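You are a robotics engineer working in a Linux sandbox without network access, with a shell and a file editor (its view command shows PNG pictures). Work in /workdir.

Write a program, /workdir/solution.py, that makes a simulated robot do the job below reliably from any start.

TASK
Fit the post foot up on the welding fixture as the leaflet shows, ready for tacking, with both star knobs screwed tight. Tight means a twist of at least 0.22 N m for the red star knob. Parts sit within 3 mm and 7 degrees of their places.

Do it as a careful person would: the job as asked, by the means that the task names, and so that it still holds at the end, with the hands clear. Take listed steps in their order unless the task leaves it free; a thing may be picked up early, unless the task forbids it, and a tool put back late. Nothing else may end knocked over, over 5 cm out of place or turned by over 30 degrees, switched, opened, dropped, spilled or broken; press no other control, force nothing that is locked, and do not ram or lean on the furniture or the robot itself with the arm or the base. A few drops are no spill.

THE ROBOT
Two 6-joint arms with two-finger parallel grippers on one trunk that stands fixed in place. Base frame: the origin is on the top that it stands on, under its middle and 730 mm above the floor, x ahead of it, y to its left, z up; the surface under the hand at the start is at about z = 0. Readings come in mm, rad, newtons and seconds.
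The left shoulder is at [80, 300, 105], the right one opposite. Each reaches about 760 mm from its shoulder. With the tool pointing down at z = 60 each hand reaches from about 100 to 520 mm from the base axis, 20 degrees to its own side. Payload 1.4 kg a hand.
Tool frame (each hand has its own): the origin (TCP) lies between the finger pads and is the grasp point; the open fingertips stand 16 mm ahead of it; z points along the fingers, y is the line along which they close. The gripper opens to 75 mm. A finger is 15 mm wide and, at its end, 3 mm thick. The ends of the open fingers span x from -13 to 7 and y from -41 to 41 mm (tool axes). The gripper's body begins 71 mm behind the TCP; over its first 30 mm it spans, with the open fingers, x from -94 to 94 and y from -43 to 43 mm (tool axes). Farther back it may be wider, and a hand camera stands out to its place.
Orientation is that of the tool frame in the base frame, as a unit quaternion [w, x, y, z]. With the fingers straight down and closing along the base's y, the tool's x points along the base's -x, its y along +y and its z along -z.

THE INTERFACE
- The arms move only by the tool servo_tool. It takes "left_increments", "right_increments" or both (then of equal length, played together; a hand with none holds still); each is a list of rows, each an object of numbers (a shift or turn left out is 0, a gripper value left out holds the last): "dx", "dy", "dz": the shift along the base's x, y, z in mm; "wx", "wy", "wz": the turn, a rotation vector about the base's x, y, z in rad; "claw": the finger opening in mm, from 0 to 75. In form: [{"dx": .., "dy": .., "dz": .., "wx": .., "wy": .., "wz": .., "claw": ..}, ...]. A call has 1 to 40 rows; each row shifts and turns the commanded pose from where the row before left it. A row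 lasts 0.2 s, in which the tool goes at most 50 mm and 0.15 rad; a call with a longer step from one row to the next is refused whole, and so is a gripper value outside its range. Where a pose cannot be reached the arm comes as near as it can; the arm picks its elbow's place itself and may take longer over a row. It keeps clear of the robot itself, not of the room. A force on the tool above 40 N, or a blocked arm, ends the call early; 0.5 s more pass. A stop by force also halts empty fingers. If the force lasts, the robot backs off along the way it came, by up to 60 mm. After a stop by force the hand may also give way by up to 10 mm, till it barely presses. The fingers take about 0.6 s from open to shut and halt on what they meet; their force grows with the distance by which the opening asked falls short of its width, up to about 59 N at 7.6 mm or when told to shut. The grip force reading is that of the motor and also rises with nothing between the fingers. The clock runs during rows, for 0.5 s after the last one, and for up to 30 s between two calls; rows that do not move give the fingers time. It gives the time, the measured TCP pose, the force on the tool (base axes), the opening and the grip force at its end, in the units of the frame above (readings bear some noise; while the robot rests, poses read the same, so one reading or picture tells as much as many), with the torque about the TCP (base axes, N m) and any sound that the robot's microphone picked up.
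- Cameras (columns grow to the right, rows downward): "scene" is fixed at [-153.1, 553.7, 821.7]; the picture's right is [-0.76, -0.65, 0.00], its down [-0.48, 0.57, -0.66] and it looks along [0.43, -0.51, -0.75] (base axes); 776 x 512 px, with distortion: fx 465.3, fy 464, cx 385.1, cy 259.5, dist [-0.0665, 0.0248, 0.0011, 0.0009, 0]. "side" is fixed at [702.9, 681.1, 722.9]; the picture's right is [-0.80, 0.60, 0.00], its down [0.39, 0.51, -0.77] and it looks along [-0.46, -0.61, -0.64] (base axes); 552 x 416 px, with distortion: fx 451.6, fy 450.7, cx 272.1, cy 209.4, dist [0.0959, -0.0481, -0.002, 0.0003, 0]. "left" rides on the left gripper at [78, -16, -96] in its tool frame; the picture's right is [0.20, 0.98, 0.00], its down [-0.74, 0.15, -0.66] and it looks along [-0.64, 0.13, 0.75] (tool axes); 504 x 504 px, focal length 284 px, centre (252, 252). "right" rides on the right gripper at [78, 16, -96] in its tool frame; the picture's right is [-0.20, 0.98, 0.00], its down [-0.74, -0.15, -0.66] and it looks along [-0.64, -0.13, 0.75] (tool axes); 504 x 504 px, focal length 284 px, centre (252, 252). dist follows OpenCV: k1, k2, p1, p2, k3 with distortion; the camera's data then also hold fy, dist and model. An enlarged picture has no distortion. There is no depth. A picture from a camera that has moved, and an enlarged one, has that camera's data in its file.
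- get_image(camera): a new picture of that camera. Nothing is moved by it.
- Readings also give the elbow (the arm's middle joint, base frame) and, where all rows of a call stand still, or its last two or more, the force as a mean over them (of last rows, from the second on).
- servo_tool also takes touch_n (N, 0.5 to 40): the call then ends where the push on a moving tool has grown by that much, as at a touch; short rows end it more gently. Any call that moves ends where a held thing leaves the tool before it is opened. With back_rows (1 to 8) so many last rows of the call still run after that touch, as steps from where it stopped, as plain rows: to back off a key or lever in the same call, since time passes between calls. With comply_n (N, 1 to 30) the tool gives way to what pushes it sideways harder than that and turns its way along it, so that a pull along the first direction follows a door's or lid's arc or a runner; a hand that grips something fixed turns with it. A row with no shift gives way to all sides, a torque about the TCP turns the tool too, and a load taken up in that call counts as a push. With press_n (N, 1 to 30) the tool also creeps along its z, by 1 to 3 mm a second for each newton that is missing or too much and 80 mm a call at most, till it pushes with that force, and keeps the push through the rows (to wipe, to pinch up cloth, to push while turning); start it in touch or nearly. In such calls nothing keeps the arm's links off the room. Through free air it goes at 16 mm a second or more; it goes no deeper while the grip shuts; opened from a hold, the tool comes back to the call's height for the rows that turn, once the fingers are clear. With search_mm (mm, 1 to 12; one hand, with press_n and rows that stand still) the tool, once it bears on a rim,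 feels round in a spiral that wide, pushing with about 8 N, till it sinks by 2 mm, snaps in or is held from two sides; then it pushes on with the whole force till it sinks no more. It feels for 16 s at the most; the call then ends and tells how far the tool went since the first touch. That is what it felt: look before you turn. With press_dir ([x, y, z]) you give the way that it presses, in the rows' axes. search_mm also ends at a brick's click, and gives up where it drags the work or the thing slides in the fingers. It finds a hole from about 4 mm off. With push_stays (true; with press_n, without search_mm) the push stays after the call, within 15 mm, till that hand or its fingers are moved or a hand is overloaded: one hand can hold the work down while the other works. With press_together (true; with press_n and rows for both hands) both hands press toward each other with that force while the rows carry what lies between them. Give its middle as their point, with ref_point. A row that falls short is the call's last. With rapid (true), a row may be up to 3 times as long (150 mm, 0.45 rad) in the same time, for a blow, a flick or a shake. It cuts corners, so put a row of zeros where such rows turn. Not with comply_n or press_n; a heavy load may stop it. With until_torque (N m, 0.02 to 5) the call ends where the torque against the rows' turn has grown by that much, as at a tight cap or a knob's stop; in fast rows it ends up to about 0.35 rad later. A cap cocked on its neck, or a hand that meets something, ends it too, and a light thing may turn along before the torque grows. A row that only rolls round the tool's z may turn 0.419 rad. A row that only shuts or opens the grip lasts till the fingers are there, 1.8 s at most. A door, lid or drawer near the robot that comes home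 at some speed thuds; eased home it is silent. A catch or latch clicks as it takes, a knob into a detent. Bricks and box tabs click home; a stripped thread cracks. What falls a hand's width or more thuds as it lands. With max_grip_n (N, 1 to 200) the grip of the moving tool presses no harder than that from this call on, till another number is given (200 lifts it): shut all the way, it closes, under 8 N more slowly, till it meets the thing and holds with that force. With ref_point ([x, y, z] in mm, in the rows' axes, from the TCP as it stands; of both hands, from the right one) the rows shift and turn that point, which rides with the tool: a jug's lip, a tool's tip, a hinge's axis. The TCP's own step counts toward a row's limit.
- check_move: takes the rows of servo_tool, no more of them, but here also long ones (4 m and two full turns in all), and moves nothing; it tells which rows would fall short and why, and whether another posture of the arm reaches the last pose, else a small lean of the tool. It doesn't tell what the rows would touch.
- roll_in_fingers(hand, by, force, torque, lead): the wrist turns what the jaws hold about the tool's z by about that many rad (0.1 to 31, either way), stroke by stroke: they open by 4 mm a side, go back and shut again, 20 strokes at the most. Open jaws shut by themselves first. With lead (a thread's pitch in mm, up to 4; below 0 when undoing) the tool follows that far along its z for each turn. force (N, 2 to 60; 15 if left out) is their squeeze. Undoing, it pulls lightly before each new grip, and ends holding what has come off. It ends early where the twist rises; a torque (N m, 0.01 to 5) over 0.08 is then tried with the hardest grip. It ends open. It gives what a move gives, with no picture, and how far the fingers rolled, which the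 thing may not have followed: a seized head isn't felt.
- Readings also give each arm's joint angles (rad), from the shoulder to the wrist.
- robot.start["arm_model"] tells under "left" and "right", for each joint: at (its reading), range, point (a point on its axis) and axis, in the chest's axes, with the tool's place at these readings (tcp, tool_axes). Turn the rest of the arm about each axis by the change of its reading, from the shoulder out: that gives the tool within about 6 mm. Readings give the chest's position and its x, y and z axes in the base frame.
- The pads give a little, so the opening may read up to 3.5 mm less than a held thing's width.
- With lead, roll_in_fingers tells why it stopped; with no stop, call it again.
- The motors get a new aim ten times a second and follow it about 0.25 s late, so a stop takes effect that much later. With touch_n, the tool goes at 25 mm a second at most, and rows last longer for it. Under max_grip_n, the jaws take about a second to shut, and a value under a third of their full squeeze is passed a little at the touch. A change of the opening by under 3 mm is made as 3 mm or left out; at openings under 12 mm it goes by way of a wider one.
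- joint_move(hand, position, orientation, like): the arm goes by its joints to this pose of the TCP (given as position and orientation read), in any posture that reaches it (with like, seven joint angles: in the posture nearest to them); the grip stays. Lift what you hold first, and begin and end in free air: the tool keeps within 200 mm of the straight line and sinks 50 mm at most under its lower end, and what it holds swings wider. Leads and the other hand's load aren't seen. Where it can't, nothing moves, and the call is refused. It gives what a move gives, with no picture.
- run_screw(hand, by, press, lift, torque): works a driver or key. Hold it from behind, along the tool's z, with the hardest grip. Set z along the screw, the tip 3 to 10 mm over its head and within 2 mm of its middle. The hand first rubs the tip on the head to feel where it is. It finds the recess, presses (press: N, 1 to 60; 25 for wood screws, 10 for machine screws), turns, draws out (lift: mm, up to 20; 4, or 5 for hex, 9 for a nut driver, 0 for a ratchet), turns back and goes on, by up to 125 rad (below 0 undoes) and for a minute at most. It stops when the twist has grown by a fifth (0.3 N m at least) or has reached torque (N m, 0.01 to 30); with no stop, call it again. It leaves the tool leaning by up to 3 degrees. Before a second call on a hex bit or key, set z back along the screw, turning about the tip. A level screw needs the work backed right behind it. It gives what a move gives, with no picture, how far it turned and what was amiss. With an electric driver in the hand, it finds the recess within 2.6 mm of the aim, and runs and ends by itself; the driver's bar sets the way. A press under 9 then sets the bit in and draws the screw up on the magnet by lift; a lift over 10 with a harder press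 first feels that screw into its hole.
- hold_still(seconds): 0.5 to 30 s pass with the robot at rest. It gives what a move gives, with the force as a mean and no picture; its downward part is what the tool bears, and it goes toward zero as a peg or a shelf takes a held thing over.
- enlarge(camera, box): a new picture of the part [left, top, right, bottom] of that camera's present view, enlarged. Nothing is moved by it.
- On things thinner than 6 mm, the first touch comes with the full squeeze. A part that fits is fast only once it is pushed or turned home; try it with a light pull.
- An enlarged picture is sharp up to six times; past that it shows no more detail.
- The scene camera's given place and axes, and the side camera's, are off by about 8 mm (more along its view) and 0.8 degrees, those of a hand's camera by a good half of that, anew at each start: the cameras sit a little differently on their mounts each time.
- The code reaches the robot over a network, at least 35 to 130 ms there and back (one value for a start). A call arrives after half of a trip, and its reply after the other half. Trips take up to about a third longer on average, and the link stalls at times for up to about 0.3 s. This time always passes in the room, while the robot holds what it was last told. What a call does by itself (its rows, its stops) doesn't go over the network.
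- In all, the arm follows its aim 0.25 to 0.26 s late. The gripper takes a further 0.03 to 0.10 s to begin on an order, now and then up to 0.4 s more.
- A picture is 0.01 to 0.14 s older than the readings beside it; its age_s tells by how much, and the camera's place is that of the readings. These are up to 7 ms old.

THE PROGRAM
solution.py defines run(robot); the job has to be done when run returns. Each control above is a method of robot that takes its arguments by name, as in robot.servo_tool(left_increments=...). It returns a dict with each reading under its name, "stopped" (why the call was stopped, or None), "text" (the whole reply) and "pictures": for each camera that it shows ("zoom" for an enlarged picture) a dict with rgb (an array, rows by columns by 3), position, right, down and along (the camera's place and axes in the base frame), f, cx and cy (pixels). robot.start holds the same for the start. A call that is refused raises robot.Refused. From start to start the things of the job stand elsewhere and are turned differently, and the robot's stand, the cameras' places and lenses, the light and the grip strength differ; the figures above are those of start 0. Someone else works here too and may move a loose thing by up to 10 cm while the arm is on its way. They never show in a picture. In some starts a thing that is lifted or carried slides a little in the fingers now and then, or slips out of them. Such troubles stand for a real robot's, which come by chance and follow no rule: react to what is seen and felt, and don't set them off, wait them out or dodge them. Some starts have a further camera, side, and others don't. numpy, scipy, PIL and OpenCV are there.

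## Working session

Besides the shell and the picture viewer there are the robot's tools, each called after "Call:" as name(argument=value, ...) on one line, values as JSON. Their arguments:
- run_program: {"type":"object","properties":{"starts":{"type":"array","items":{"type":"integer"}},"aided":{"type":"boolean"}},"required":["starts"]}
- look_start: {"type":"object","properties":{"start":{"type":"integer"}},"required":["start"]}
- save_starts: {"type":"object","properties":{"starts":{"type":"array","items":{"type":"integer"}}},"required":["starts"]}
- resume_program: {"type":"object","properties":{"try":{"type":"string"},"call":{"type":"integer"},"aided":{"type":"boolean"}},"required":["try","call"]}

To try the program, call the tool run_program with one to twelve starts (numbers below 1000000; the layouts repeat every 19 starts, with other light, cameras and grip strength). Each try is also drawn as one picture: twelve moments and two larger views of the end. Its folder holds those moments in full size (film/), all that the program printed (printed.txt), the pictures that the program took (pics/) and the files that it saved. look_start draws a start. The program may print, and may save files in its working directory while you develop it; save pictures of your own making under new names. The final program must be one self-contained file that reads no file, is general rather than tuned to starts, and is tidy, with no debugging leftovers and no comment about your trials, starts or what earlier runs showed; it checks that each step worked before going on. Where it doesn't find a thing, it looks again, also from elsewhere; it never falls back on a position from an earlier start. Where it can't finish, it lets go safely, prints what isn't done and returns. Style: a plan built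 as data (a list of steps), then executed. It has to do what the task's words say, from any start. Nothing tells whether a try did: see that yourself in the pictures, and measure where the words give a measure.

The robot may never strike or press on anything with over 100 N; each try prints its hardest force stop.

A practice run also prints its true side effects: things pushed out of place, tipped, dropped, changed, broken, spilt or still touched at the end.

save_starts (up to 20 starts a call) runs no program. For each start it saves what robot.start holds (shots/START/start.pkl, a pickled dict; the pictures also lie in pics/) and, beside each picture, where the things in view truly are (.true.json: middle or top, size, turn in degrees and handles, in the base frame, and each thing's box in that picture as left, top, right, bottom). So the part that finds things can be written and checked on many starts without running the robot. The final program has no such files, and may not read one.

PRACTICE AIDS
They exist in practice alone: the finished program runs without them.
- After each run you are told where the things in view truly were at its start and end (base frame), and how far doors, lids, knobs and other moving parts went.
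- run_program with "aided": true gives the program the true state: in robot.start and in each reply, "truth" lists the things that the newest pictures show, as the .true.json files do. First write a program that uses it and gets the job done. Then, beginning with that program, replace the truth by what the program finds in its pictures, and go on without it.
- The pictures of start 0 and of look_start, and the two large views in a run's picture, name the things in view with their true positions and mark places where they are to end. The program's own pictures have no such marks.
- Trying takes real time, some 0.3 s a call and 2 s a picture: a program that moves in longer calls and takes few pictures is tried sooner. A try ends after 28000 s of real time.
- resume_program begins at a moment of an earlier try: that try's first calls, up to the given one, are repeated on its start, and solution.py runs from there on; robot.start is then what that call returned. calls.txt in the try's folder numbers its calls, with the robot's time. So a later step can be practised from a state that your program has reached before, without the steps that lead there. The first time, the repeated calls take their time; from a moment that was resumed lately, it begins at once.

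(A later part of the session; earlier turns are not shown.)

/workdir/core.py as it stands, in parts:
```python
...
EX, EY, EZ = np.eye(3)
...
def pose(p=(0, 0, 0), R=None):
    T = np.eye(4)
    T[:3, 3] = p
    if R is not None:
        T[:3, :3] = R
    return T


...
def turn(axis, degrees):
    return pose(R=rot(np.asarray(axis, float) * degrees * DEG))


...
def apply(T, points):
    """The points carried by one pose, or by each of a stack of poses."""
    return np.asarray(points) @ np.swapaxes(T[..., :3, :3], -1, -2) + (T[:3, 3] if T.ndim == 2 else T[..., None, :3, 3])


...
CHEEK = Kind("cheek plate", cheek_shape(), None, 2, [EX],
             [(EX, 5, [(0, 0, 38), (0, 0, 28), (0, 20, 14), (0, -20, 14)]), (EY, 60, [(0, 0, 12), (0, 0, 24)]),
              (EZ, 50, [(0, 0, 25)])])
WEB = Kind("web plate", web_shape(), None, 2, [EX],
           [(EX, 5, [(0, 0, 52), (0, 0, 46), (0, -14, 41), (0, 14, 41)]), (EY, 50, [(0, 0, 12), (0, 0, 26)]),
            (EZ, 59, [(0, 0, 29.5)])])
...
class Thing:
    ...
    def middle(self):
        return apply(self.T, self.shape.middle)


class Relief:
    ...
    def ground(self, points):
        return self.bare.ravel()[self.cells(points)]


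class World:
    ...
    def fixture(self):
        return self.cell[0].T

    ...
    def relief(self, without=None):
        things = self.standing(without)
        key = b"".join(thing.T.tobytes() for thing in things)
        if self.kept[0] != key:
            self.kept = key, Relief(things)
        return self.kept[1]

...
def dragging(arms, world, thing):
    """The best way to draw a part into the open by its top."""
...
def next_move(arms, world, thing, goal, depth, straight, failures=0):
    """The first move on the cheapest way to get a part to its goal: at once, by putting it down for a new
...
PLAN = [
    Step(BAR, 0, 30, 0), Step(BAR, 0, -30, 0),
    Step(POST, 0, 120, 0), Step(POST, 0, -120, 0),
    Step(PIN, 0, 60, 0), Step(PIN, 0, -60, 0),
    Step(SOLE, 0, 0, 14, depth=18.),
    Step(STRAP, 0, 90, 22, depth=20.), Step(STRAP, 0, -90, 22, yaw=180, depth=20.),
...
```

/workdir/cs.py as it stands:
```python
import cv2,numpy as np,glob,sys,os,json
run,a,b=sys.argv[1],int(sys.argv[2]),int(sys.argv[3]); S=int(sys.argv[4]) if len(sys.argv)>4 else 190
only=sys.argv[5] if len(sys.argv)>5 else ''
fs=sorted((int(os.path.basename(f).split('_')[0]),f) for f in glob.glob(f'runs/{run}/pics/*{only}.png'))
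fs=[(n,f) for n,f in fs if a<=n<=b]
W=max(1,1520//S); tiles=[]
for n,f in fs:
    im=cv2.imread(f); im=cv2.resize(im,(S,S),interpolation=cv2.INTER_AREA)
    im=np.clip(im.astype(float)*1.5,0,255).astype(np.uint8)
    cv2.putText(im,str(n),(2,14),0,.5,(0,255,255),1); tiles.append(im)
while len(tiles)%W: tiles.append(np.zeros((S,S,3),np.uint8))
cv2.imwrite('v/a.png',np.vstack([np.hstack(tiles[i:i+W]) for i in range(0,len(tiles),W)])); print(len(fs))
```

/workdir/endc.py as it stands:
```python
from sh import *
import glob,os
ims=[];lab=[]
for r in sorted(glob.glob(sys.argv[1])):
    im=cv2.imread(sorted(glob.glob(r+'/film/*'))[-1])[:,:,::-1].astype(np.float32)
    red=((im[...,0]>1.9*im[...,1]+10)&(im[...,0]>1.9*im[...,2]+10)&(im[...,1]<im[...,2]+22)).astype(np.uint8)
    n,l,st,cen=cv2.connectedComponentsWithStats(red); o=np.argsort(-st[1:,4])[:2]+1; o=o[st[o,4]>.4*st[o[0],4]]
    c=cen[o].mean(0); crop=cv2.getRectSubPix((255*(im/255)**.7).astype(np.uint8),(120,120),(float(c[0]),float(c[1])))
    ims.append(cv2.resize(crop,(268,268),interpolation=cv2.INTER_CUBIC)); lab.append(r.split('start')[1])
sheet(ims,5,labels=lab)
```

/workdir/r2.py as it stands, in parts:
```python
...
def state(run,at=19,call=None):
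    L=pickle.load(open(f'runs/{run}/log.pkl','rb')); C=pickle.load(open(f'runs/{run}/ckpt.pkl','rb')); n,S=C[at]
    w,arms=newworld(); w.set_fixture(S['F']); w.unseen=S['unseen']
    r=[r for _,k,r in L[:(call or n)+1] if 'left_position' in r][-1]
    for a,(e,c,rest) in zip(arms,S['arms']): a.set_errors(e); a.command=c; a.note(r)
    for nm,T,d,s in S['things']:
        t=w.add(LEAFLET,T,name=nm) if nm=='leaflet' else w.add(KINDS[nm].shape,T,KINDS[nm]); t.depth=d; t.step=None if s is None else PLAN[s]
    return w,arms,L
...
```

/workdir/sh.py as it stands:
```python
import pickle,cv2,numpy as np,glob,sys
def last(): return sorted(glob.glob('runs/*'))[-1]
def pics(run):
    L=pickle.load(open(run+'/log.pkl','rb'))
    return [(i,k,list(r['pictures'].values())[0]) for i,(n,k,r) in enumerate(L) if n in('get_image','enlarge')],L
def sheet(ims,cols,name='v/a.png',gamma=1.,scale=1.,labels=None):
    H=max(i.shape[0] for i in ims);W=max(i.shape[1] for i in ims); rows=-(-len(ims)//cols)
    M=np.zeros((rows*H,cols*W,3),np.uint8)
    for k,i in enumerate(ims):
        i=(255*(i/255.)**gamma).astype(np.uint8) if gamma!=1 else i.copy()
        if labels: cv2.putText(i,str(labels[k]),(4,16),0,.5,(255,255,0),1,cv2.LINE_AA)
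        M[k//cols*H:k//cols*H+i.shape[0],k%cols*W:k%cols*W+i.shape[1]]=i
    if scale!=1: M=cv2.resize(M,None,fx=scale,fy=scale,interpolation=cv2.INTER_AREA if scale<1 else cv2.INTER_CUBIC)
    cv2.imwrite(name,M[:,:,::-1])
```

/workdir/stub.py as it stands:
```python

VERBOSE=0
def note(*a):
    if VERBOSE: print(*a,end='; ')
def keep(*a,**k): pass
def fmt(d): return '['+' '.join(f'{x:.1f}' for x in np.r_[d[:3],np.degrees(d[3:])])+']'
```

Call:
run_program(starts=[128,129,130,131,132,133,134,135,136,137])

```text
start 128: the program ran to its end; ended at 1930 s after 681 calls; force stops 1, the hardest at 40 N; side effects: none; picture: runs/046_start128/film.png
truly, at the start (base frame, mm): slotted sole plate middle [420.0, -70.0, 18.0], turned -90.0 degrees; crown plate middle [420.0, -210.0, 17.0], turned -90.0 degrees; socket pipe middle [421.0, 153.0, 43.0], turned -93.0 degrees; rest bar middle [388.0, 688.0, 14.0], turned -138.0 degrees; locating pin middle [433.0, 612.0, 24.0], turned -65.0 degrees; heel post middle [257.0, 373.0, 21.0], turned 175.0 degrees; clamp strap middle [470.0, 360.0, 6.0], turned 94.0 degrees; gusset plate middle [272.0, -229.0, 31.0], turned -90.0 degrees; cheek plate middle [272.0, -80.0, 40.0], turned -90.0 degrees; web plate middle [272.0, -158.0, 36.0], turned -90.0 degrees; rest bar middle [178.0, 386.0, 14.0], turned 155.0 degrees; locating pin middle [367.0, 438.0, 24.0], turned 159.0 degrees; heel post middle [530.0, 490.0, 21.0], turned -142.0 degrees; clamp strap middle [172.0, 671.0, 6.0], turned 154.0 degrees; gusset plate middle [328.0, -229.0, 31.0], turned -90.0 degrees; cheek plate middle [328.0, -80.0, 40.0], turned -90.0 degrees
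truly, at the end (base frame, mm): slotted sole plate middle [306.0, 185.0, 42.0], turned -90.0 degrees; crown plate middle [305.0, 185.0, 99.0], turned -89.0 degrees; socket pipe middle [305.0, 185.0, 88.0], turned -107.0 degrees; rest bar middle [305.0, 215.0, 24.0], turned -90.0 degrees; locating pin middle [305.0, 245.0, 35.0], turned -101.0 degrees; heel post middle [305.0, 65.0, 32.0], turned 25.0 degrees; clamp strap middle [306.0, 85.0, 52.0], turned -90.0 degrees; gusset plate middle [306.0, 151.0, 59.0], turned -90.0 degrees; cheek plate middle [291.0, 185.0, 67.0], turned -90.0 degrees; web plate middle [305.0, 168.0, 75.0], turned 178.0 degrees; rest bar middle [305.0, 155.0, 25.0], turned 90.0 degrees; locating pin middle [306.0, 125.0, 35.0], turned 56.0 degrees; heel post middle [305.0, 305.0, 32.0], turned 53.0 degrees; clamp strap middle [306.0, 284.0, 52.0], turned 90.0 degrees; gusset plate middle [306.0, 220.0, 58.0], turned 90.0 degrees; cheek plate middle [321.0, 185.0, 67.0], turned -90.0 degrees
While fitting the locating pin at (0, 60): the locating pin does not show where it was.
While fitting the web plate at (0, -17): the left arm was stopped in row 4 (left hand): the force on the tool passed its limit at 40 N (the readings are from after the stop); the commanded pose is now the measured one.

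start 129: the program ran to its end; ended at 1872 s after 651 calls; force stops 0; side effects: none; picture: runs/046_start129/film.png
truly, at the start (base frame, mm): slotted sole plate middle [420.0, -220.0, 18.0], turned -90.0 degrees; crown plate middle [420.0, -360.0, 17.0], turned -90.0 degrees; socket pipe middle [430.0, -24.0, 43.0], turned -68.0 degrees; rest bar middle [363.0, 529.0, 14.0], turned -174.0 degrees; locating pin middle [167.0, 5.0, 24.0], turned 127.0 degrees; heel post middle [215.0, 126.0, 21.0], turned -56.0 degrees; clamp strap middle [468.0, 278.0, 6.0], turned 112.0 degrees; gusset plate middle [272.0, -379.0, 31.0], turned -90.0 degrees; cheek plate middle [272.0, -230.0, 40.0], turned -90.0 degrees; web plate middle [272.0, -308.0, 36.0], turned -90.0 degrees; rest bar middle [263.0, 215.0, 16.0], turned -91.0 degrees; locating pin middle [227.0, 244.0, 10.0], turned -63.0 degrees; heel post middle [456.0, 233.0, 10.0], turned 113.0 degrees; clamp strap middle [510.0, 454.0, 6.0], turned 11.0 degrees; gusset plate middle [328.0, -379.0, 31.0], turned -90.0 degrees; cheek plate middle [328.0, -230.0, 40.0], turned -90.0 degrees
truly, at the end (base frame, mm): slotted sole plate middle [306.0, 36.0, 42.0], turned -90.0 degrees; crown plate middle [305.0, 37.0, 99.0], turned 90.0 degrees; socket pipe middle [306.0, 38.0, 89.0], turned -70.0 degrees; rest bar middle [305.0, 65.0, 24.0], turned 90.0 degrees; locating pin middle [305.0, -25.0, 35.0], turned 146.0 degrees; clamp strap middle [306.0, -64.0, 52.0], turned -90.0 degrees; gusset plate middle [306.0, 2.0, 58.0], turned -89.0 degrees; cheek plate middle [291.0, 36.0, 67.0], turned -90.0 degrees; web plate middle [305.0, 19.0, 75.0], turned 0.0 degrees; rest bar middle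 [305.0, 5.0, 25.0], turned -90.0 degrees; locating pin middle [305.0, 95.0, 35.0], turned 79.0 degrees; heel post middle [305.0, 155.0, 32.0], turned -92.0 degrees; clamp strap middle [306.0, 133.0, 52.0], turned 90.0 degrees; cheek plate middle [321.0, 37.0, 67.0], turned -90.0 degrees; web plate middle [305.0, 53.0, 75.0], turned 0.0 degrees; red star knob middle [305.0, 125.0, 69.0], turned -77.0 degrees

start 130: the program ran to its end; ended at 1818 s after 682 calls; force stops 0; side effects: none; picture: runs/046_start130/film.png
truly, at the start (base frame, mm): slotted sole plate middle [320.0, -70.0, 18.0], turned -90.0 degrees; crown plate middle [323.0, -212.0, 17.0], turned -85.0 degrees; rest bar middle [51.0, 458.0, 14.0], turned -137.0 degrees; locating pin middle [401.0, 447.0, 24.0], turned -17.0 degrees; heel post middle [369.0, 186.0, 21.0], turned 180.0 degrees; clamp strap middle [498.0, 428.0, 6.0], turned 171.0 degrees; gusset plate middle [172.0, -229.0, 31.0], turned -90.0 degrees; cheek plate middle [172.0, -80.0, 40.0], turned -90.0 degrees; web plate middle [172.0, -158.0, 36.0], turned -90.0 degrees; rest bar middle [130.0, 650.0, 14.0], turned 9.0 degrees; locating pin middle [322.0, 604.0, 24.0], turned 86.0 degrees; heel post middle [414.0, 248.0, 21.0], turned 29.0 degrees; clamp strap middle [320.0, 303.0, 6.0], turned -98.0 degrees; gusset plate middle [228.0, -229.0, 31.0], turned -90.0 degrees; cheek plate middle [228.0, -80.0, 40.0], turned -90.0 degrees; web plate middle [228.0, -158.0, 36.0], turned -90.0 degrees
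truly, at the end (base frame, mm): slotted sole plate middle [206.0, 186.0, 42.0], turned -91.0 degrees; crown plate middle [205.0, 187.0, 99.0], turned -90.0 degrees; socket pipe middle [205.0, 187.0, 88.0], turned -82.0 degrees; rest bar middle [205.0, 155.0, 25.0], turned 89.0 degrees; locating pin middle [205.0, 126.0, 35.0], turned -146.0 degrees; heel post middle [205.0, 65.0, 32.0], turned 134.0 degrees; clamp strap middle [206.0, 284.0, 52.0], turned 92.0 degrees; gusset plate middle [205.0, 152.0, 59.0], turned -90.0 degrees; cheek plate middle [190.0, 186.0, 67.0], turned -90.0 degrees; web plate middle [206.0, 170.0, 75.0], turned -180.0 degrees; rest bar middle [205.0, 215.0, 24.0], turned -91.0 degrees; locating pin middle [205.0, 245.0, 35.0], turned -57.0 degrees; heel post middle [205.0, 305.0, 32.0], turned 179.0 degrees; clamp strap middle [206.0, 86.0, 52.0], turned -91.0 degrees; gusset plate middle [206.0, 220.0, 58.0], turned 90.0 degrees; cheek plate middle [221.0, 186.0, 67.0], turned -90.0 degrees
While fitting the gusset plate at (0, -35): the gusset plate does not show in its place.

start 131: the program ran to its end; ended at 2221 s after 745 calls; force stops 0; side effects: none; picture: runs/046_start131/film.png
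truly, at the start (base frame, mm): slotted sole plate middle [420.0, -70.0, 18.0], turned -90.0 degrees; crown plate middle [423.0, -212.0, 17.0], turned -86.0 degrees; socket pipe middle [472.0, 201.0, 43.0], turned -127.0 degrees; rest bar middle [372.0, 396.0, 8.0], turned -7.0 degrees; locating pin middle [501.0, 477.0, 24.0], turned -75.0 degrees; heel post middle [420.0, 220.0, 21.0], turned 122.0 degrees; clamp strap middle [139.0, 421.0, 6.0], turned -111.0 degrees; gusset plate middle [272.0, -229.0, 31.0], turned -90.0 degrees; cheek plate middle [272.0, -80.0, 40.0], turned -90.0 degrees; web plate middle [272.0, -158.0, 36.0], turned -90.0 degrees; rest bar middle [487.0, 335.0, 14.0], turned 54.0 degrees; locating pin middle [461.0, 540.0, 24.0], turned -21.0 degrees; heel post middle [239.0, 406.0, 21.0], turned -79.0 degrees; clamp strap middle [356.0, 686.0, 6.0], turned 23.0 degrees; gusset plate middle [328.0, -229.0, 31.0], turned -90.0 degrees; cheek plate middle [328.0, -80.0, 40.0], turned -90.0 degrees
truly, at the end (base frame, mm): slotted sole plate middle [306.0, 185.0, 42.0], turned -90.0 degrees; crown plate middle [305.0, 185.0, 99.0], turned -89.0 degrees; socket pipe middle [305.0, 185.0, 88.0], turned -142.0 degrees; rest bar middle [305.0, 215.0, 24.0], turned 90.0 degrees; locating pin middle [305.0, 125.0, 35.0], turned 169.0 degrees; heel post middle [305.0, 65.0, 32.0], turned 18.0 degrees; clamp strap middle [306.0, 87.0, 52.0], turned -90.0 degrees; gusset plate middle [306.0, 151.0, 58.0], turned -90.0 degrees; cheek plate middle [291.0, 186.0, 67.0], turned -90.0 degrees; web plate middle [306.0, 168.0, 75.0], turned -2.0 degrees; rest bar middle [305.0, 155.0, 25.0], turned 90.0 degrees; locating pin middle [305.0, 245.0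, 35.0], turned -126.0 degrees; heel post middle [305.0, 305.0, 32.0], turned -49.0 degrees; clamp strap middle [306.0, 283.0, 52.0], turned 89.0 degrees; gusset plate middle [306.0, 220.0, 58.0], turned 90.0 degrees; cheek plate middle [321.0, 185.0, 67.0], turned -90.0 degrees
While fitting the web plate at (0, -17): the web plate would not go in.
While fitting the web plate at (0, -17): the web plate would not go in.

start 132: the program ran to its end; ended at 1611 s after 563 calls; force stops 0; side effects: none; picture: runs/046_start132/film.png
truly, at the start (base frame, mm): slotted sole plate middle [420.0, -170.0, 18.0], turned -90.0 degrees; crown plate middle [420.0, -310.0, 17.0], turned -90.0 degrees; socket pipe middle [469.0, -32.0, 43.0], turned -89.0 degrees; rest bar middle [148.0, 101.0, 14.0], turned -126.0 degrees; locating pin middle [394.0, 203.0, 24.0], turned -38.0 degrees; heel post middle [461.0, 247.0, 21.0], turned 42.0 degrees; clamp strap middle [446.0, 80.0, 6.0], turned -44.0 degrees; gusset plate middle [272.0, -329.0, 31.0], turned -90.0 degrees; cheek plate middle [272.0, -180.0, 40.0], turned -90.0 degrees; web plate middle [272.0, -258.0, 36.0], turned -90.0 degrees; rest bar middle [165.0, 239.0, 14.0], turned -139.0 degrees; locating pin middle [168.0, 433.0, 24.0], turned -2.0 degrees; heel post middle [489.0, 141.0, 21.0], turned -24.0 degrees; clamp strap middle [155.0, 346.0, 6.0], turned -158.0 degrees; gusset plate middle [328.0, -329.0, 31.0], turned -90.0 degrees; cheek plate middle [328.0, -180.0, 40.0], turned -90.0 degrees
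truly, at the end (base frame, mm): slotted sole plate middle [305.0, 85.0, 42.0], turned -90.0 degrees; crown plate middle [304.0, 85.0, 99.0], turned 90.0 degrees; socket pipe middle [304.0, 86.0, 89.0], turned -74.0 degrees; rest bar middle [305.0, 55.0, 25.0], turned -90.0 degrees; locating pin middle [305.0, 25.0, 35.0], turned -127.0 degrees; heel post middle [305.0, 205.0, 32.0], turned -33.0 degrees; clamp strap middle [306.0, -14.0, 52.0], turned -91.0 degrees; gusset plate middle [305.0, 51.0, 59.0], turned -90.0 degrees; cheek plate middle [290.0, 85.0, 67.0], turned -90.0 degrees; web plate middle [304.0, 68.0, 76.0], turned 0.0 degrees; rest bar middle [305.0, 115.0, 24.0], turned 90.0 degrees; locating pin middle [305.0, 145.0, 35.0], turned -168.0 degrees; heel post middle [305.0, -35.0, 32.0], turned -85.0 degrees; clamp strap middle [305.0, 184.0, 52.0], turned 90.0 degrees; gusset plate middle [305.0, 119.0, 58.0], turned 90.0 degrees; cheek plate middle [320.0, 85.0, 67.0], turned -90.0 degrees

start 133: the program ran to its end; ended at 2095 s after 699 calls; force stops 0; side effects: none; picture: runs/046_start133/film.png
truly, at the start (base frame, mm): slotted sole plate middle [420.0, -320.0, 18.0], turned -90.0 degrees; crown plate middle [420.0, -460.0, 17.0], turned -90.0 degrees; socket pipe middle [402.0, -62.0, 43.0], turned -85.0 degrees; rest bar middle [190.0, 440.0, 14.0], turned -87.0 degrees; heel post middle [397.0, 32.0, 21.0], turned 91.0 degrees; clamp strap middle [485.0, 299.0, 6.0], turned -63.0 degrees; gusset plate middle [272.0, -479.0, 31.0], turned -90.0 degrees; cheek plate middle [272.0, -330.0, 40.0], turned -90.0 degrees; web plate middle [272.0, -408.0, 36.0], turned -90.0 degrees; rest bar middle [99.0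, 24.0, 14.0], turned 115.0 degrees; locating pin middle [150.0, 321.0, 24.0], turned 100.0 degrees; heel post middle [364.0, 427.0, 21.0], turned 104.0 degrees; clamp strap middle [163.0, 111.0, 6.0], turned -154.0 degrees; gusset plate middle [328.0, -479.0, 31.0], turned -90.0 degrees; cheek plate middle [328.0, -330.0, 40.0], turned -90.0 degrees; web plate middle [328.0, -408.0, 36.0], turned -90.0 degrees
truly, at the end (base frame, mm): slotted sole plate middle [305.0, -64.0, 42.0], turned -90.0 degrees; crown plate middle [304.0, -64.0, 99.0], turned 91.0 degrees; socket pipe middle [305.0, -64.0, 88.0], turned -71.0 degrees; rest bar middle [305.0, -35.0, 24.0], turned 90.0 degrees; locating pin middle [305.0, -125.0, 35.0], turned -78.0 degrees; heel post middle [305.0, -185.0, 32.0], turned -180.0 degrees; clamp strap middle [306.0, 33.0, 52.0], turned 90.0 degrees; gusset plate middle [305.0, -98.0, 58.0], turned -90.0 degrees; cheek plate middle [289.0, -64.0, 67.0], turned 90.0 degrees; web plate middle [304.0, -81.0, 75.0], turned 0.0 degrees; rest bar middle [305.0, -95.0, 25.0], turned -90.0 degrees; locating pin middle [305.0, -5.0, 35.0], turned 79.0 degrees; heel post middle [305.0, 55.0, 32.0], turned -15.0 degrees; clamp strap middle [306.0, -164.0, 52.0], turned -91.0 degrees; gusset plate middle [305.0, -30.0, 58.0], turned 90.0 degrees; cheek plate middle [319.0, -64.0, 67.0], turned 90.0 degrees
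While fitting the rest bar at (0, 30): the rest bar does not show where it was.
While fitting the locating pin at (0, 60): the locating pin does not show in its place.
While fitting the locating pin at (0, -60): the left hand missed the locating pin.

start 134: the program ran to its end; ended at 1906 s after 646 calls; force stops 0; side effects: none; picture: runs/046_start134/film.png
truly, at the start (base frame, mm): slotted sole plate middle [420.0, -320.0, 18.0], turned -90.0 degrees; crown plate middle [420.0, -460.0, 17.0], turned -90.0 degrees; socket pipe middle [449.0, -160.0, 43.0], turned -118.0 degrees; rest bar middle [147.0, 328.0, 14.0], turned 152.0 degrees; locating pin middle [181.0, -4.0, 24.0], turned -81.0 degrees; heel post middle [531.0, 271.0, 21.0], turned 177.0 degrees; clamp strap middle [427.0, 91.0, 8.0], turned 62.0 degrees; gusset plate middle [272.0, -479.0, 31.0], turned -90.0 degrees; cheek plate middle [272.0, -330.0, 40.0], turned -90.0 degrees; web plate middle [272.0, -408.0, 36.0], turned -90.0 degrees; rest bar middle [140.0, 105.0, 14.0], turned 32.0 degrees; locating pin middle [333.0, 117.0, 24.0], turned 31.0 degrees; heel post middle [478.0, 97.0, 21.0], turned 153.0 degrees; clamp strap middle [446.0, -45.0, 6.0], turned 114.0 degrees; gusset plate middle [328.0, -479.0, 31.0], turned -90.0 degrees; cheek plate middle [328.0, -330.0, 40.0], turned -90.0 degrees
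truly, at the end (base frame, mm): slotted sole plate middle [305.0, -64.0, 42.0], turned 90.0 degrees; crown plate middle [305.0, -65.0, 99.0], turned 91.0 degrees; socket pipe middle [306.0, -65.0, 88.0], turned -87.0 degrees; rest bar middle [305.0, -35.0, 24.0], turned 90.0 degrees; locating pin middle [305.0, -125.0, 35.0], turned -62.0 degrees; heel post middle [305.0, 55.0, 32.0], turned 87.0 degrees; clamp strap middle [306.0, 33.0, 52.0], turned 90.0 degrees; gusset plate middle [305.0, -98.0, 58.0], turned -90.0 degrees; cheek plate middle [290.0, -64.0, 67.0], turned 90.0 degrees; web plate middle [305.0, -81.0, 75.0], turned 0.0 degrees; rest bar middle [305.0, -95.0, 25.0], turned -90.0 degrees; locating pin middle [305.0, -5.0, 35.0], turned 33.0 degrees; heel post middle [305.0, -185.0, 32.0], turned 108.0 degrees; clamp strap middle [306.0, -165.0, 52.0], turned -91.0 degrees; gusset plate middle [305.0, -30.0, 58.0], turned 90.0 degrees; cheek plate middle [320.0, -64.0, 67.0], turned 90.0 degrees
While fitting the rest bar at (0, 30): the left arm was stopped in row 7 (left hand): the held thing left the tool; the commanded pose is now the measured one.
While fitting the sole plate at (0, 0): the right arm was stopped in row 7 (right hand): the held thing left the tool; the commanded pose is now the measured one.

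start 135: the program ran to its end; ended at 2850 s after 767 calls; force stops 0; side effects: none; picture: runs/046_start135/film.png
truly, at the start (base frame, mm): slotted sole plate middle [420.0, -420.0, 18.0], turned -90.0 degrees; crown plate middle [424.0, -555.0, 17.0], turned -89.0 degrees; socket pipe middle [507.0, -164.0, 43.0], turned -97.0 degrees; rest bar middle [487.0, 96.0, 14.0], turned 41.0 degrees; locating pin middle [190.0, 242.0, 24.0], turned 152.0 degrees; heel post middle [427.0, 279.0, 21.0], turned 147.0 degrees; clamp strap middle [185.0, -3.0, 6.0], turned -30.0 degrees; cheek plate middle [272.0, -430.0, 40.0], turned -90.0 degrees; web plate middle [272.0, -508.0, 36.0], turned -90.0 degrees; rest bar middle [140.0, -111.0, 14.0], turned 154.0 degrees; locating pin middle [398.0, 336.0, 24.0], turned -141.0 degrees; heel post middle [104.0, 40.0, 21.0], turned 171.0 degrees; clamp strap middle [136.0, 124.0, 6.0], turned -4.0 degrees; gusset plate middle [328.0, -579.0, 31.0], turned -90.0 degrees; cheek plate middle [328.0, -430.0, 40.0], turned -90.0 degrees; web plate middle [328.0, -508.0, 36.0], turned -90.0 degrees
truly, at the end (base frame, mm): slotted sole plate middle [305.0, -164.0, 42.0], turned 90.0 degrees; crown plate middle [424.0, -555.0, 17.0], turned -89.0 degrees; socket pipe middle [507.0, -164.0, 43.0], turned -97.0 degrees; rest bar middle [305.0, -135.0, 24.0], turned 90.0 degrees; locating pin middle [305.0, -225.0, 35.0], turned 101.0 degrees; heel post middle [305.0, -45.0, 32.0], turned 56.0 degrees; clamp strap middle [306.0, -264.0, 52.0], turned -90.0 degrees; gusset plate middle [306.0, -198.0, 58.0], turned -90.0 degrees; cheek plate middle [266.0, -430.0, 39.0], turned -90.0 degrees; web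 plate middle [269.0, -508.0, 36.0], turned -90.0 degrees; rest bar middle [305.0, -195.0, 25.0], turned 90.0 degrees; locating pin middle [305.0, -105.0, 35.0], turned 102.0 degrees; heel post middle [305.0, -285.0, 32.0], turned 4.0 degrees; clamp strap middle [306.0, -65.0, 52.0], turned 90.0 degrees; gusset plate middle [305.0, -130.0, 58.0], turned 90.0 degrees; cheek plate middle [300.0, -470.0, 27.0], turned -33.0 degrees
While fitting the rest bar at (0, -30): the rest bar does not show where it was.
While fitting the sole plate at (0, 0): the right arm was stopped in row 5 (right hand): the held thing left the tool; the commanded pose is now the measured one.
While fitting the cheek plate at (15, 0): the right arm was stopped in row 6 (right hand): the held thing left the tool; the commanded pose is now the measured one.
While fitting the cheek plate at (15, 0): there is no way to move the cheek plate.
While fitting the cheek plate at (15, 0): there is no way to move the cheek plate.
While fitting the cheek plate at (15, 0): there is no way to move the cheek plate.
While fitting the cheek plate at (15, 0): there is no way to move the cheek plate.
While fitting the cheek plate at (15, 0): there is no way to move the cheek plate.
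While fitting the cheek plate at (15, 0): there is no way to move the cheek plate.
While fitting the cheek plate at (15, 0): there is no way to move the cheek plate.
While fitting the cheek plate at (15, 0): there is no way to move the cheek plate.
While fitting the cheek plate at (15, 0): there is no way to move the cheek plate.
While fitting the cheek plate at (15, 0): there is no way to move the cheek plate.
While fitting the cheek plate at (15, 0): there is no way to move the cheek plate.
Stopped, for there is no way to move the cheek plate. Not fitted: the cheek plate at (15, 0); the cheek plate at (-15, 0); the web plate at (0, 17); the web plate at (0, -17); the crown plate at (0, 0); the socket pipe at (0, 0)

start 136: the program ran to its end; ended at 1746 s after 586 calls; force stops 0; side effects: none; picture: runs/046_start136/film.png
truly, at the start (base frame, mm): slotted sole plate middle [370.0, -70.0, 18.0], turned -90.0 degrees; crown plate middle [371.0, -208.0, 17.0], turned -86.0 degrees; socket pipe middle [348.0, 94.0, 43.0], turned -59.0 degrees; rest bar middle [428.0, 346.0, 14.0], turned -17.0 degrees; locating pin middle [83.0, 500.0, 24.0], turned 79.0 degrees; heel post middle [470.0, 588.0, 21.0], turned -78.0 degrees; clamp strap middle [332.0, 541.0, 8.0], turned -113.0 degrees; gusset plate middle [222.0, -229.0, 31.0], turned -90.0 degrees; cheek plate middle [222.0, -80.0, 40.0], turned -90.0 degrees; web plate middle [222.0, -158.0, 36.0], turned -90.0 degrees; rest bar middle [160.0, 554.0, 17.0], turned 81.0 degrees; locating pin middle [423.0, 564.0, 24.0], turned -130.0 degrees; heel post middle [412.0, 513.0, 21.0], turned -7.0 degrees; clamp strap middle [125.0, 408.0, 6.0], turned -22.0 degrees; gusset plate middle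 [278.0, -229.0, 31.0], turned -90.0 degrees; cheek plate middle [278.0, -80.0, 40.0], turned -90.0 degrees
truly, at the end (base frame, mm): slotted sole plate middle [256.0, 186.0, 42.0], turned -90.0 degrees; crown plate middle [254.0, 187.0, 99.0], turned -90.0 degrees; socket pipe middle [254.0, 187.0, 88.0], turned -58.0 degrees; rest bar middle [255.0, 155.0, 25.0], turned -90.0 degrees; locating pin middle [255.0, 125.0, 35.0], turned -124.0 degrees; heel post middle [255.0, 305.0, 32.0], turned -123.0 degrees; clamp strap middle [256.0, 283.0, 52.0], turned 90.0 degrees; gusset plate middle [256.0, 152.0, 59.0], turned -89.0 degrees; cheek plate middle [240.0, 186.0, 67.0], turned -90.0 degrees; web plate middle [255.0, 169.0, 75.0], turned 0.0 degrees; rest bar middle [255.0, 215.0, 24.0], turned 90.0 degrees; locating pin middle [255.0, 245.0, 35.0], turned 101.0 degrees; clamp strap middle [256.0, 86.0, 52.0], turned -90.0 degrees; gusset plate middle [256.0, 220.0, 58.0], turned 91.0 degrees; cheek plate middle [270.0, 186.0, 67.0], turned -90.0 degrees; web plate middle [255.0, 203.0, 75.0], turned -180.0 degrees
While fitting the web plate at (0, -17): the left arm fell short of its aim.

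start 137: the program ran to its end; ended at 1724 s after 603 calls; force stops 0; side effects: none; picture: runs/046_start137/film.png
truly, at the start (base frame, mm): slotted sole plate middle [420.0, -170.0, 18.0], turned -90.0 degrees; crown plate middle [413.0, -310.0, 17.0], turned -88.0 degrees; socket pipe middle [466.0, 102.0, 43.0], turned -110.0 degrees; rest bar middle [551.0, 391.0, 14.0], turned 4.0 degrees; locating pin middle [499.0, 460.0, 24.0], turned -163.0 degrees; heel post middle [165.0, 341.0, 21.0], turned -16.0 degrees; clamp strap middle [167.0, 271.0, 6.0], turned -92.0 degrees; gusset plate middle [272.0, -329.0, 31.0], turned -90.0 degrees; cheek plate middle [272.0, -180.0, 40.0], turned -90.0 degrees; web plate middle [272.0, -258.0, 36.0], turned -90.0 degrees; rest bar middle [571.0, 318.0, 14.0], turned -88.0 degrees; locating pin middle [311.0, 600.0, 24.0], turned -142.0 degrees; heel post middle [226.0, 415.0, 21.0], turned -55.0 degrees; clamp strap middle [330.0, 298.0, 8.0], turned 19.0 degrees; gusset plate middle [328.0, -329.0, 31.0], turned -90.0 degrees; cheek plate middle [328.0, -180.0, 40.0], turned -90.0 degrees
truly, at the end (base frame, mm): slotted sole plate middle [304.0, 85.0, 42.0], turned -90.0 degrees; crown plate middle [304.0, 86.0, 99.0], turned 90.0 degrees; socket pipe middle [304.0, 86.0, 88.0], turned -125.0 degrees; rest bar middle [305.0, 115.0, 24.0], turned -90.0 degrees; locating pin middle [305.0, 25.0, 35.0], turned 96.0 degrees; heel post middle [305.0, -35.0, 32.0], turned 134.0 degrees; clamp strap middle [306.0, -15.0, 52.0], turned -91.0 degrees; gusset plate middle [305.0, 51.0, 58.0], turned -89.0 degrees; cheek plate middle [289.0, 85.0, 67.0], turned -90.0 degrees; web plate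 middle [304.0, 68.0, 75.0], turned 0.0 degrees; rest bar middle [305.0, 55.0, 25.0], turned -90.0 degrees; locating pin middle [305.0, 145.0, 35.0], turned 102.0 degrees; heel post middle [305.0, 205.0, 32.0], turned -146.0 degrees; clamp strap middle [306.0, 184.0, 52.0], turned 90.0 degrees; gusset plate middle [304.0, 119.0, 58.0], turned 90.0 degrees; cheek plate middle [319.0, 85.0, 67.0], turned -90.0 degrees
While fitting the clamp strap at (0, -90): the clamp strap does not show where it was.
```

```bash
cd /workdir; python3 endc.py 'runs/046_start*'; cp v/a.png v/b.png; ls runs/046_start135/pics | grep png | sort -n | tail -22 | tr '\n' ' '; python3 cs.py 046_start135 735 790 300
```

```text
780_zoom.png 782_right.png 784_right.png 786_right.png 789_right.png 792_zoom.png 794_zoom.png 797_zoom.png 800_right.png 802_right.png 804_right.png 807_right.png 810_zoom.png 813_zoom.png 816_zoom.png 818_right.png 820_right.png 823_right.png 826_right.png 828_zoom.png 830_zoom.png 834_zoom.png 22
```

View /workdir/v/a.png

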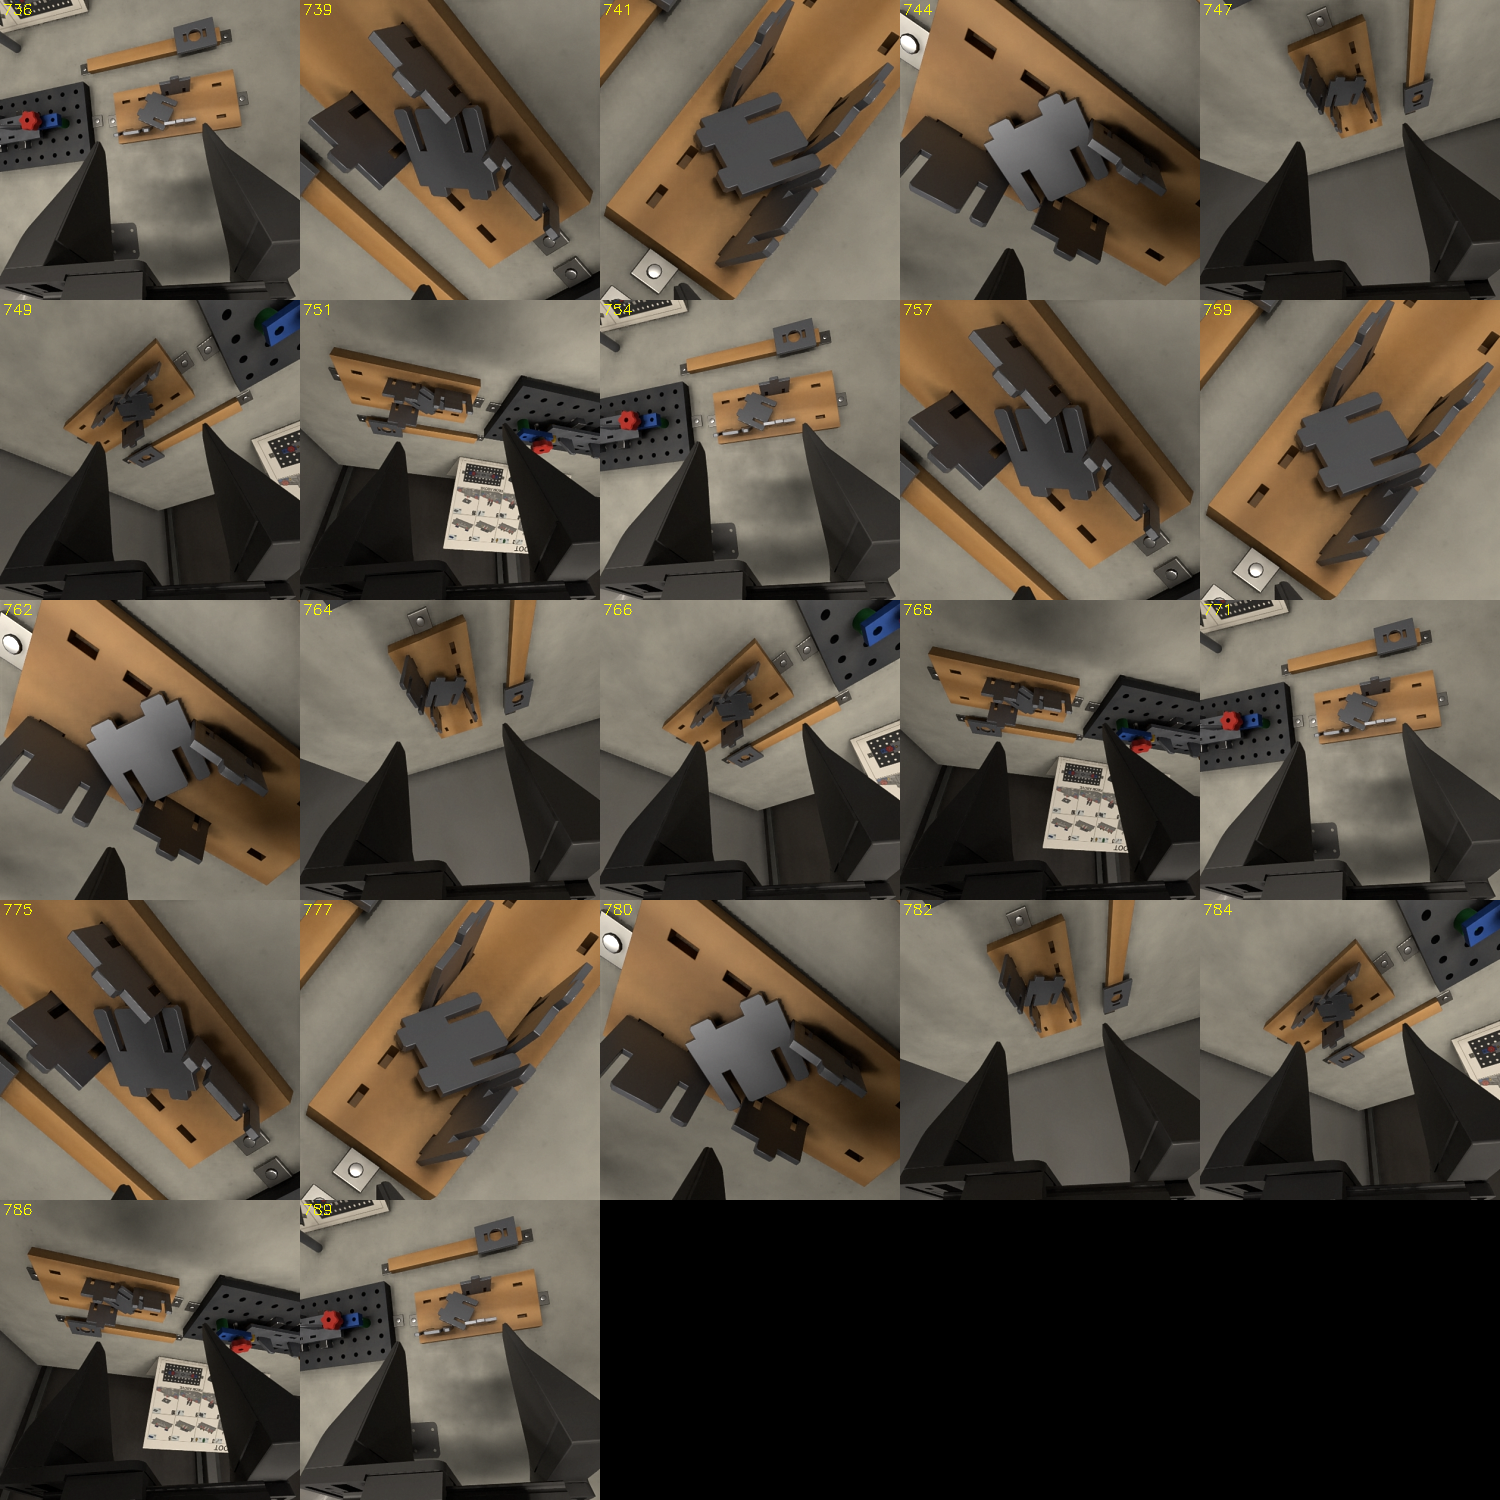

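View /workdir/v/b.png

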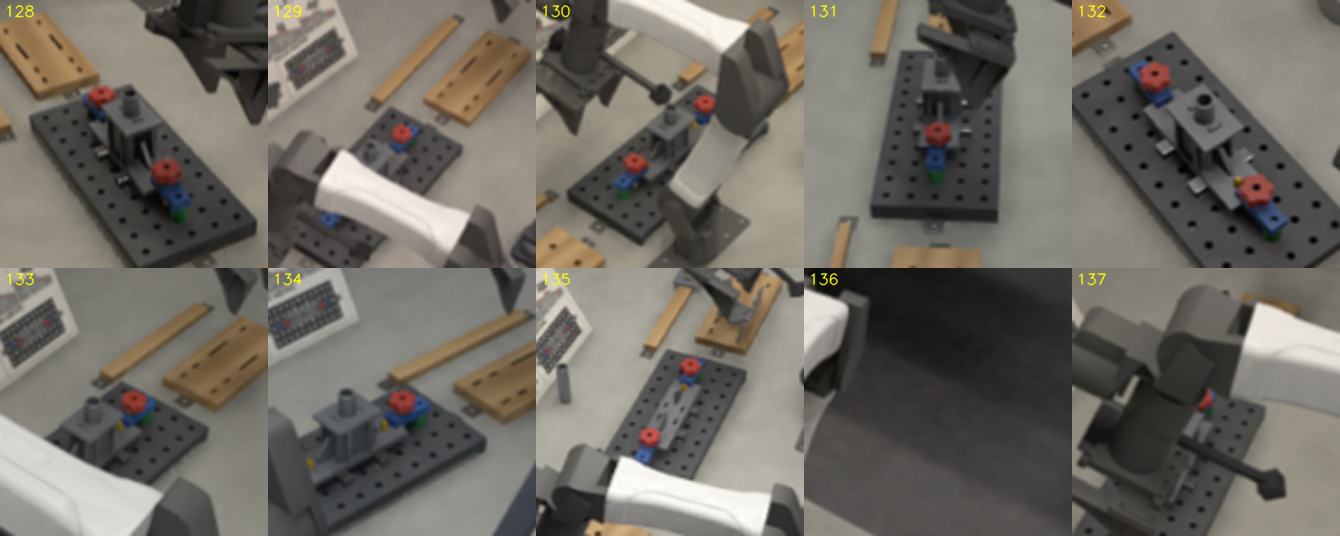

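```bash
cd /workdir && cat p6.py | cut -c1-240 | head -60; cat build.py; grep -n "^CHEEK\|^WEB\|^GUSSET" -A3 src/d_parts.py | cut -c1-200; grep -n "class Kind" -A28 src/d_parts.py
```

```text
# mock run of the Fitter: ideal robot, ideal vision
import sys,os,time
from r2 import *
import core
core.note=lambda *a:None
def quat(R): v=rotvec(R); a=norm(v); return np.r_[np.cos(a/2),unit(v)*np.sin(a/2)]
class Rob:
    Refused=KeyError
    def __init__(s,arms): s.arms=arms; s.T={a.hand:a.reading for a in arms}; s.op={a.hand:75. for a in arms}; s.n=0; s.tw=0
    def reply(s):
        r=dict(stopped=None,text='')
        for h in SIDE: r.update({h+'_position':s.T[h][:3,3],h+'_orientation':quat(s.T[h][:3,:3]),h+'_gripper_width':s.op[h],h+'_contact_force':[0,0,0],h+'_moment':[0,0,s.tw]})
        return r
    def servo_tool(s,**k):
        s.n+=1
        for a in s.arms:
            for row in k.get(a.hand+'_increments',[]):
                s.T[a.hand]=nudge(s.T[a.hand],np.array([row.get(x,0) for x in ROW_KEYS],float))
                if 'claw' in row: s.op[a.hand]=row['claw'] or sys._getframe(3).f_locals.get('width',31)-1
            if k.get(a.hand+'_increments') and sys._getframe(2).f_code.co_name=='send': s.T[a.hand]=a.command
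        if 'until_torque' in k or .2<s.tw<1: s.tw+=.03
        return s.reply()
    def get_image(s,camera,box=None): return dict(pictures={'a':dict(rgb=np.zeros((504,504,3)),f=284,cx=252,cy=252,position=(0,0,0),right=EX,down=EY,along=EZ)})
    enlarge=get_image
def ideal(T): f=Fit(T,.8,500); f.surprise=0; return f
core.settle_on=lambda v,k,T,*a: ideal(T)
core.locate=lambda v,g,T,*a: ideal(T)
core.pegs_up=lambda v,T: T[2,2]<0
old=Fitter.catches
def catches(s,arm,tw): arm.robot.tw=0; old(s,arm,tw); return True
Fitter.catches=catches
for s in eval(sys.argv[1]):
    w,arms,_=state(f'034_start{s}',0); rob=Rob(arms); F=Fitter(arms,w,Survey(arms,w))
    for a in arms: a.robot=rob
    core.note=lambda *a: print(*a) if 'TROUBLE' in str(a[0]) else None
    t=time.time()
    th=F.choose(PLAN[0]); m=next_move(arms,w,th,F.goal(PLAN[0]),13,False); F.pick(th,m,PLAN[0]); m=next_move(arms,w,th,F.goal(PLAN[0]),13,False)
    if m.action=='hand_over': F.hand_over(th,m,PLAN[0])
    F.free_hands(); print(th.middle.round(),th.T[:3,2].round(2),time.time()-t)
    for step in PLAN: F.carry_out(step); print(rob.n,end=' ')
    for a in arms: a.withdraw()
    print(time.time()-t)
import glob,sys
def build(extra=(),out='solution.py',upto='z'):
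    fs=[f for f in sorted(glob.glob('src/*.py')) if f[4]<=upto]
    open(out,'w').write(''.join(open(f).read() for f in fs+list(extra)))
if __name__=='__main__':
    build(sys.argv[2:],upto=sys.argv[1]); build(['stub.py','devpatch.py'],out='core.py')
162:GUSSET = Kind("gusset plate", gusset_shape(), None, 1, [EX, -EX],
163-              [(EX, 5, [(0, 8, 22), (0, 5, 14), (0, -3, 10)]), (EY, 28, [(0, 0, 5.4)])])
164:CHEEK = Kind("cheek plate", cheek_shape(), None, 2, [EX],
165-             [(EX, 5, [(0, 0, 38), (0, 0, 28), (0, 20, 14), (0, -20, 14)]), (EY, 60, [(0, 0, 12), (0, 0, 24)]),
166-              (EZ, 50, [(0, 0, 25)])])
167:WEB = Kind("web plate", web_shape(), None, 2, [EX],
168-           [(EX, 5, [(0, 0, 52), (0, 0, 46), (0, -14, 41), (0, 14, 41)]), (EY, 50, [(0, 0, 12), (0, 0, 26)]),
169-            (EZ, 59, [(0, 0, 29.5)])])
170-CROWN = Kind("crown plate", crown_shape(), None, 2, [EZ], [(EX, 50, [(0, y, 3) for y in (-10, 0, 10)])], True)
127:class Kind:
128-    """A sort of part: its shape and colour, into how many like turns it divides about its z, which of its
129-    directions can point up when it lies free, its grips as (closing axis, width, points between the pads),
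130-    and whether it is the same upside down."""
131-
132-    def __init__(self, name, shape, colour, turns, ups, grips, flips=False):
133-        self.name, self.shape, self.colour, self.grips = name, shape.finish(), colour, grips
134-        self.round, self.symmetries = turns == 24, yaws(turns)
135-        self.skin = np.r_[shape.corners, shape.edges(np.array([900., 0, 0]))[::4, :3], shape.samples[::6, :3]]
136-        cloud = np.random.default_rng(0).uniform(shape.low, shape.high, (400, 3))
137-        self.core = cloud[shape.distance(cloud) < -1.5][:60]
138-        self.mass = 7.8e-6 * np.prod(shape.high - shape.low) * np.mean(shape.distance(cloud) < 0)
139-        self.ups = unit(ups)
140-        self.rests = [self.resting(up) for up in self.ups]
141-        self.tumbles = [self.resting((turn(EZ, round_) @ turn(EY, tilt))[:3, 2]) for tilt in range(0, 91 if flips else 181, 18)
142-                        for round_ in np.arange(0, 360 / turns, 22.5 / max(math.sin(tilt * DEG), .06))]
143-
144-    def resting(self, up):
145-        """The pose in which this direction points up and the part touches the table."""
146-        T = pose(R=align(up, EZ))
147-        return shift(z=-apply(T, self.shape.corners)[:, 2].min()) @ T
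148-
149-
150-BAR = Kind("rest bar", Shape().prism(rectangle(77.6, 15.1), 0, 13.8).lathe(PEG, 30).lathe(PEG, -30), None, 2, [EZ, EY, -EZ],
151-           [(EY, 16, [(x, 0, 7.5) for x in (-18, 0, 18)]), (EZ, 14, [(x, 0, 7) for x in (-12, 0, 12)]),
152-            (EY, 8.4, [(x, 0, -7) for x in (-30, 30)])])
153-POST = Kind("heel post", Shape().lathe(PEG).lathe([(10, 0), (10, 22)]).lathe([(3.1, 22), (3.1, 26.3), (1.4, 28)]),
154-            GREEN, 24, [EZ, EX, (-.57, 0, -.82)], [(EY, 20, [(0, 0, z) for z in (4, 11, 17)])])
155-PIN = Kind("locating pin", Shape().lathe(PEG).lathe([(10, 0), (10, 14)]).lathe([(5.1, 14), (5.1, 26), (2.5, 34)]),
```

```bash
cd /workdir && python3 build.py z && cp solution_046.py solution.py && cat r2.py | head -30 && nproc && cat > q1.py <<'E'
import sys,time
from r2 import *
import core
core.note=lambda *a:None
def ways(arms,w,th,step):
    g=w.fixture@step.place
    m=next_move(arms,w,th,g,step.depth,False); d=dragging(arms,w,th)
    return f'{m.cost:.0f}/{d.cost:.0f}'
w,arms,_=state('034_start2',13)
F=w.fixture; print(F[:3,3])
ch=sorted((t for t in w.things if t.kind is CHEEK),key=lambda t:-t.middle[0]); th=ch[0]
for yaw in (-33,57,147,237):
  rest=CHEEK.rests[0]; T=turn(EZ,yaw)@rest
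  c=apply(F,(-5,-305,0)); c[2]=w.relief(th).ground(c)
  th.T=pose(c-apply(T,CHEEK.shape.middle)*[1,1,0])@T; th.depth=0
  tabs=-th.T[:3,2]; print(yaw,th.middle.round(),tabs.round(2),end=' ')
  all_=list(w.things); print(ways(arms,w,th,PLAN[13]),end=' ')
  w.things=[t for t in all_ if t is not ch[1]]; print('other gone',ways(arms,w,th,PLAN[13]),end=' ')
  webs=[t for t in all_ if t.kind is WEB]
  for x in webs: w.things=[t for t in all_ if t not in (ch[1],x)]; print('web gone',ways(arms,w,th,PLAN[13]),end=' ')
  w.things=all_; print('| other:',ways(arms,w,ch[1],PLAN[13]))
E
python3 q1.py
```

```text
from kv import *
def state(run,at=19,call=None):
    L=pickle.load(open(f'runs/{run}/log.pkl','rb')); C=pickle.load(open(f'runs/{run}/ckpt.pkl','rb')); n,S=C[at]
    w,arms=newworld(); w.set_fixture(S['F']); w.unseen=S['unseen']
    r=[r for _,k,r in L[:(call or n)+1] if 'left_position' in r][-1]
    for a,(e,c,rest) in zip(arms,S['arms']): a.set_errors(e); a.command=c; a.note(r)
    for nm,T,d,s in S['things']:
        t=w.add(LEAFLET,T,name=nm) if nm=='leaflet' else w.add(KINDS[nm].shape,T,KINDS[nm]); t.depth=d; t.step=None if s is None else PLAN[s]
    return w,arms,L
def why(a,q,opening,extra=None):
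    w=a.world; relief=w.relief(); P,needed=hand_points(a.hand,round(opening))
    if extra is not None: P,needed=np.r_[P,extra],np.r_[needed,np.ones(len(extra),int)]
    pl=apply(a.tool(q),P); kept=relief.room(pl); rods=a.rods(q)
    links=np.concatenate([np.linspace(r.a,r.b,5)[1:] for r in rods[1:4]])
    bad=kept<needed
    print('  bad',bad.sum(),pl[bad][:3].round(),'near',[round(r.distance(pl[::5]).min()) for r in rods[:2]+a.other.rods(a.other.aim)],'links',relief.clears_link(links).astype(int))
if __name__=='__main__':
  for s,h,nm in ((1,0,'rest bar'),(3,0,'sole plate'),(5,1,'locating pin')):
    w,arms,L=state(f'034_start{s}'); a=arms[h]
    t=min([t for t in w.things if t.name==nm],key=lambda t:norm(t.middle-a.tool()[:3,3])); t.holder=a; a.load=t; a.grasp=inv(t.T)@a.tool()
    print(s,a.tool()[:3,3].round(),a.tool()[:3,2].round(2),a.aim.round(2),a.opening,'other',a.other.aim.round(2))
    for up in (0,25,50,85,130,190):
        q=a.raised(a.aim,up); print(up,q.round(2),a.tool(q)[:3,3].round(),end=''); why(a,q,a.opening,apply(inv(a.grasp),t.shape.corners))
2Traceback (most recent call last):
  File "/workdir/q1.py", line 9, in <module>
    w,arms,_=state('034_start2',13)
             ~~~~~^^^^^^^^^^^^^^^^^
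  File "/workdir/r2.py", line 3, in state
    L=pickle.load(open(f'runs/{run}/log.pkl','rb')); C=pickle.load(open(f'runs/{run}/ckpt.pkl','rb')); n,S=C[at]
                                                                                                           ~^^^^
KeyError: 13
```

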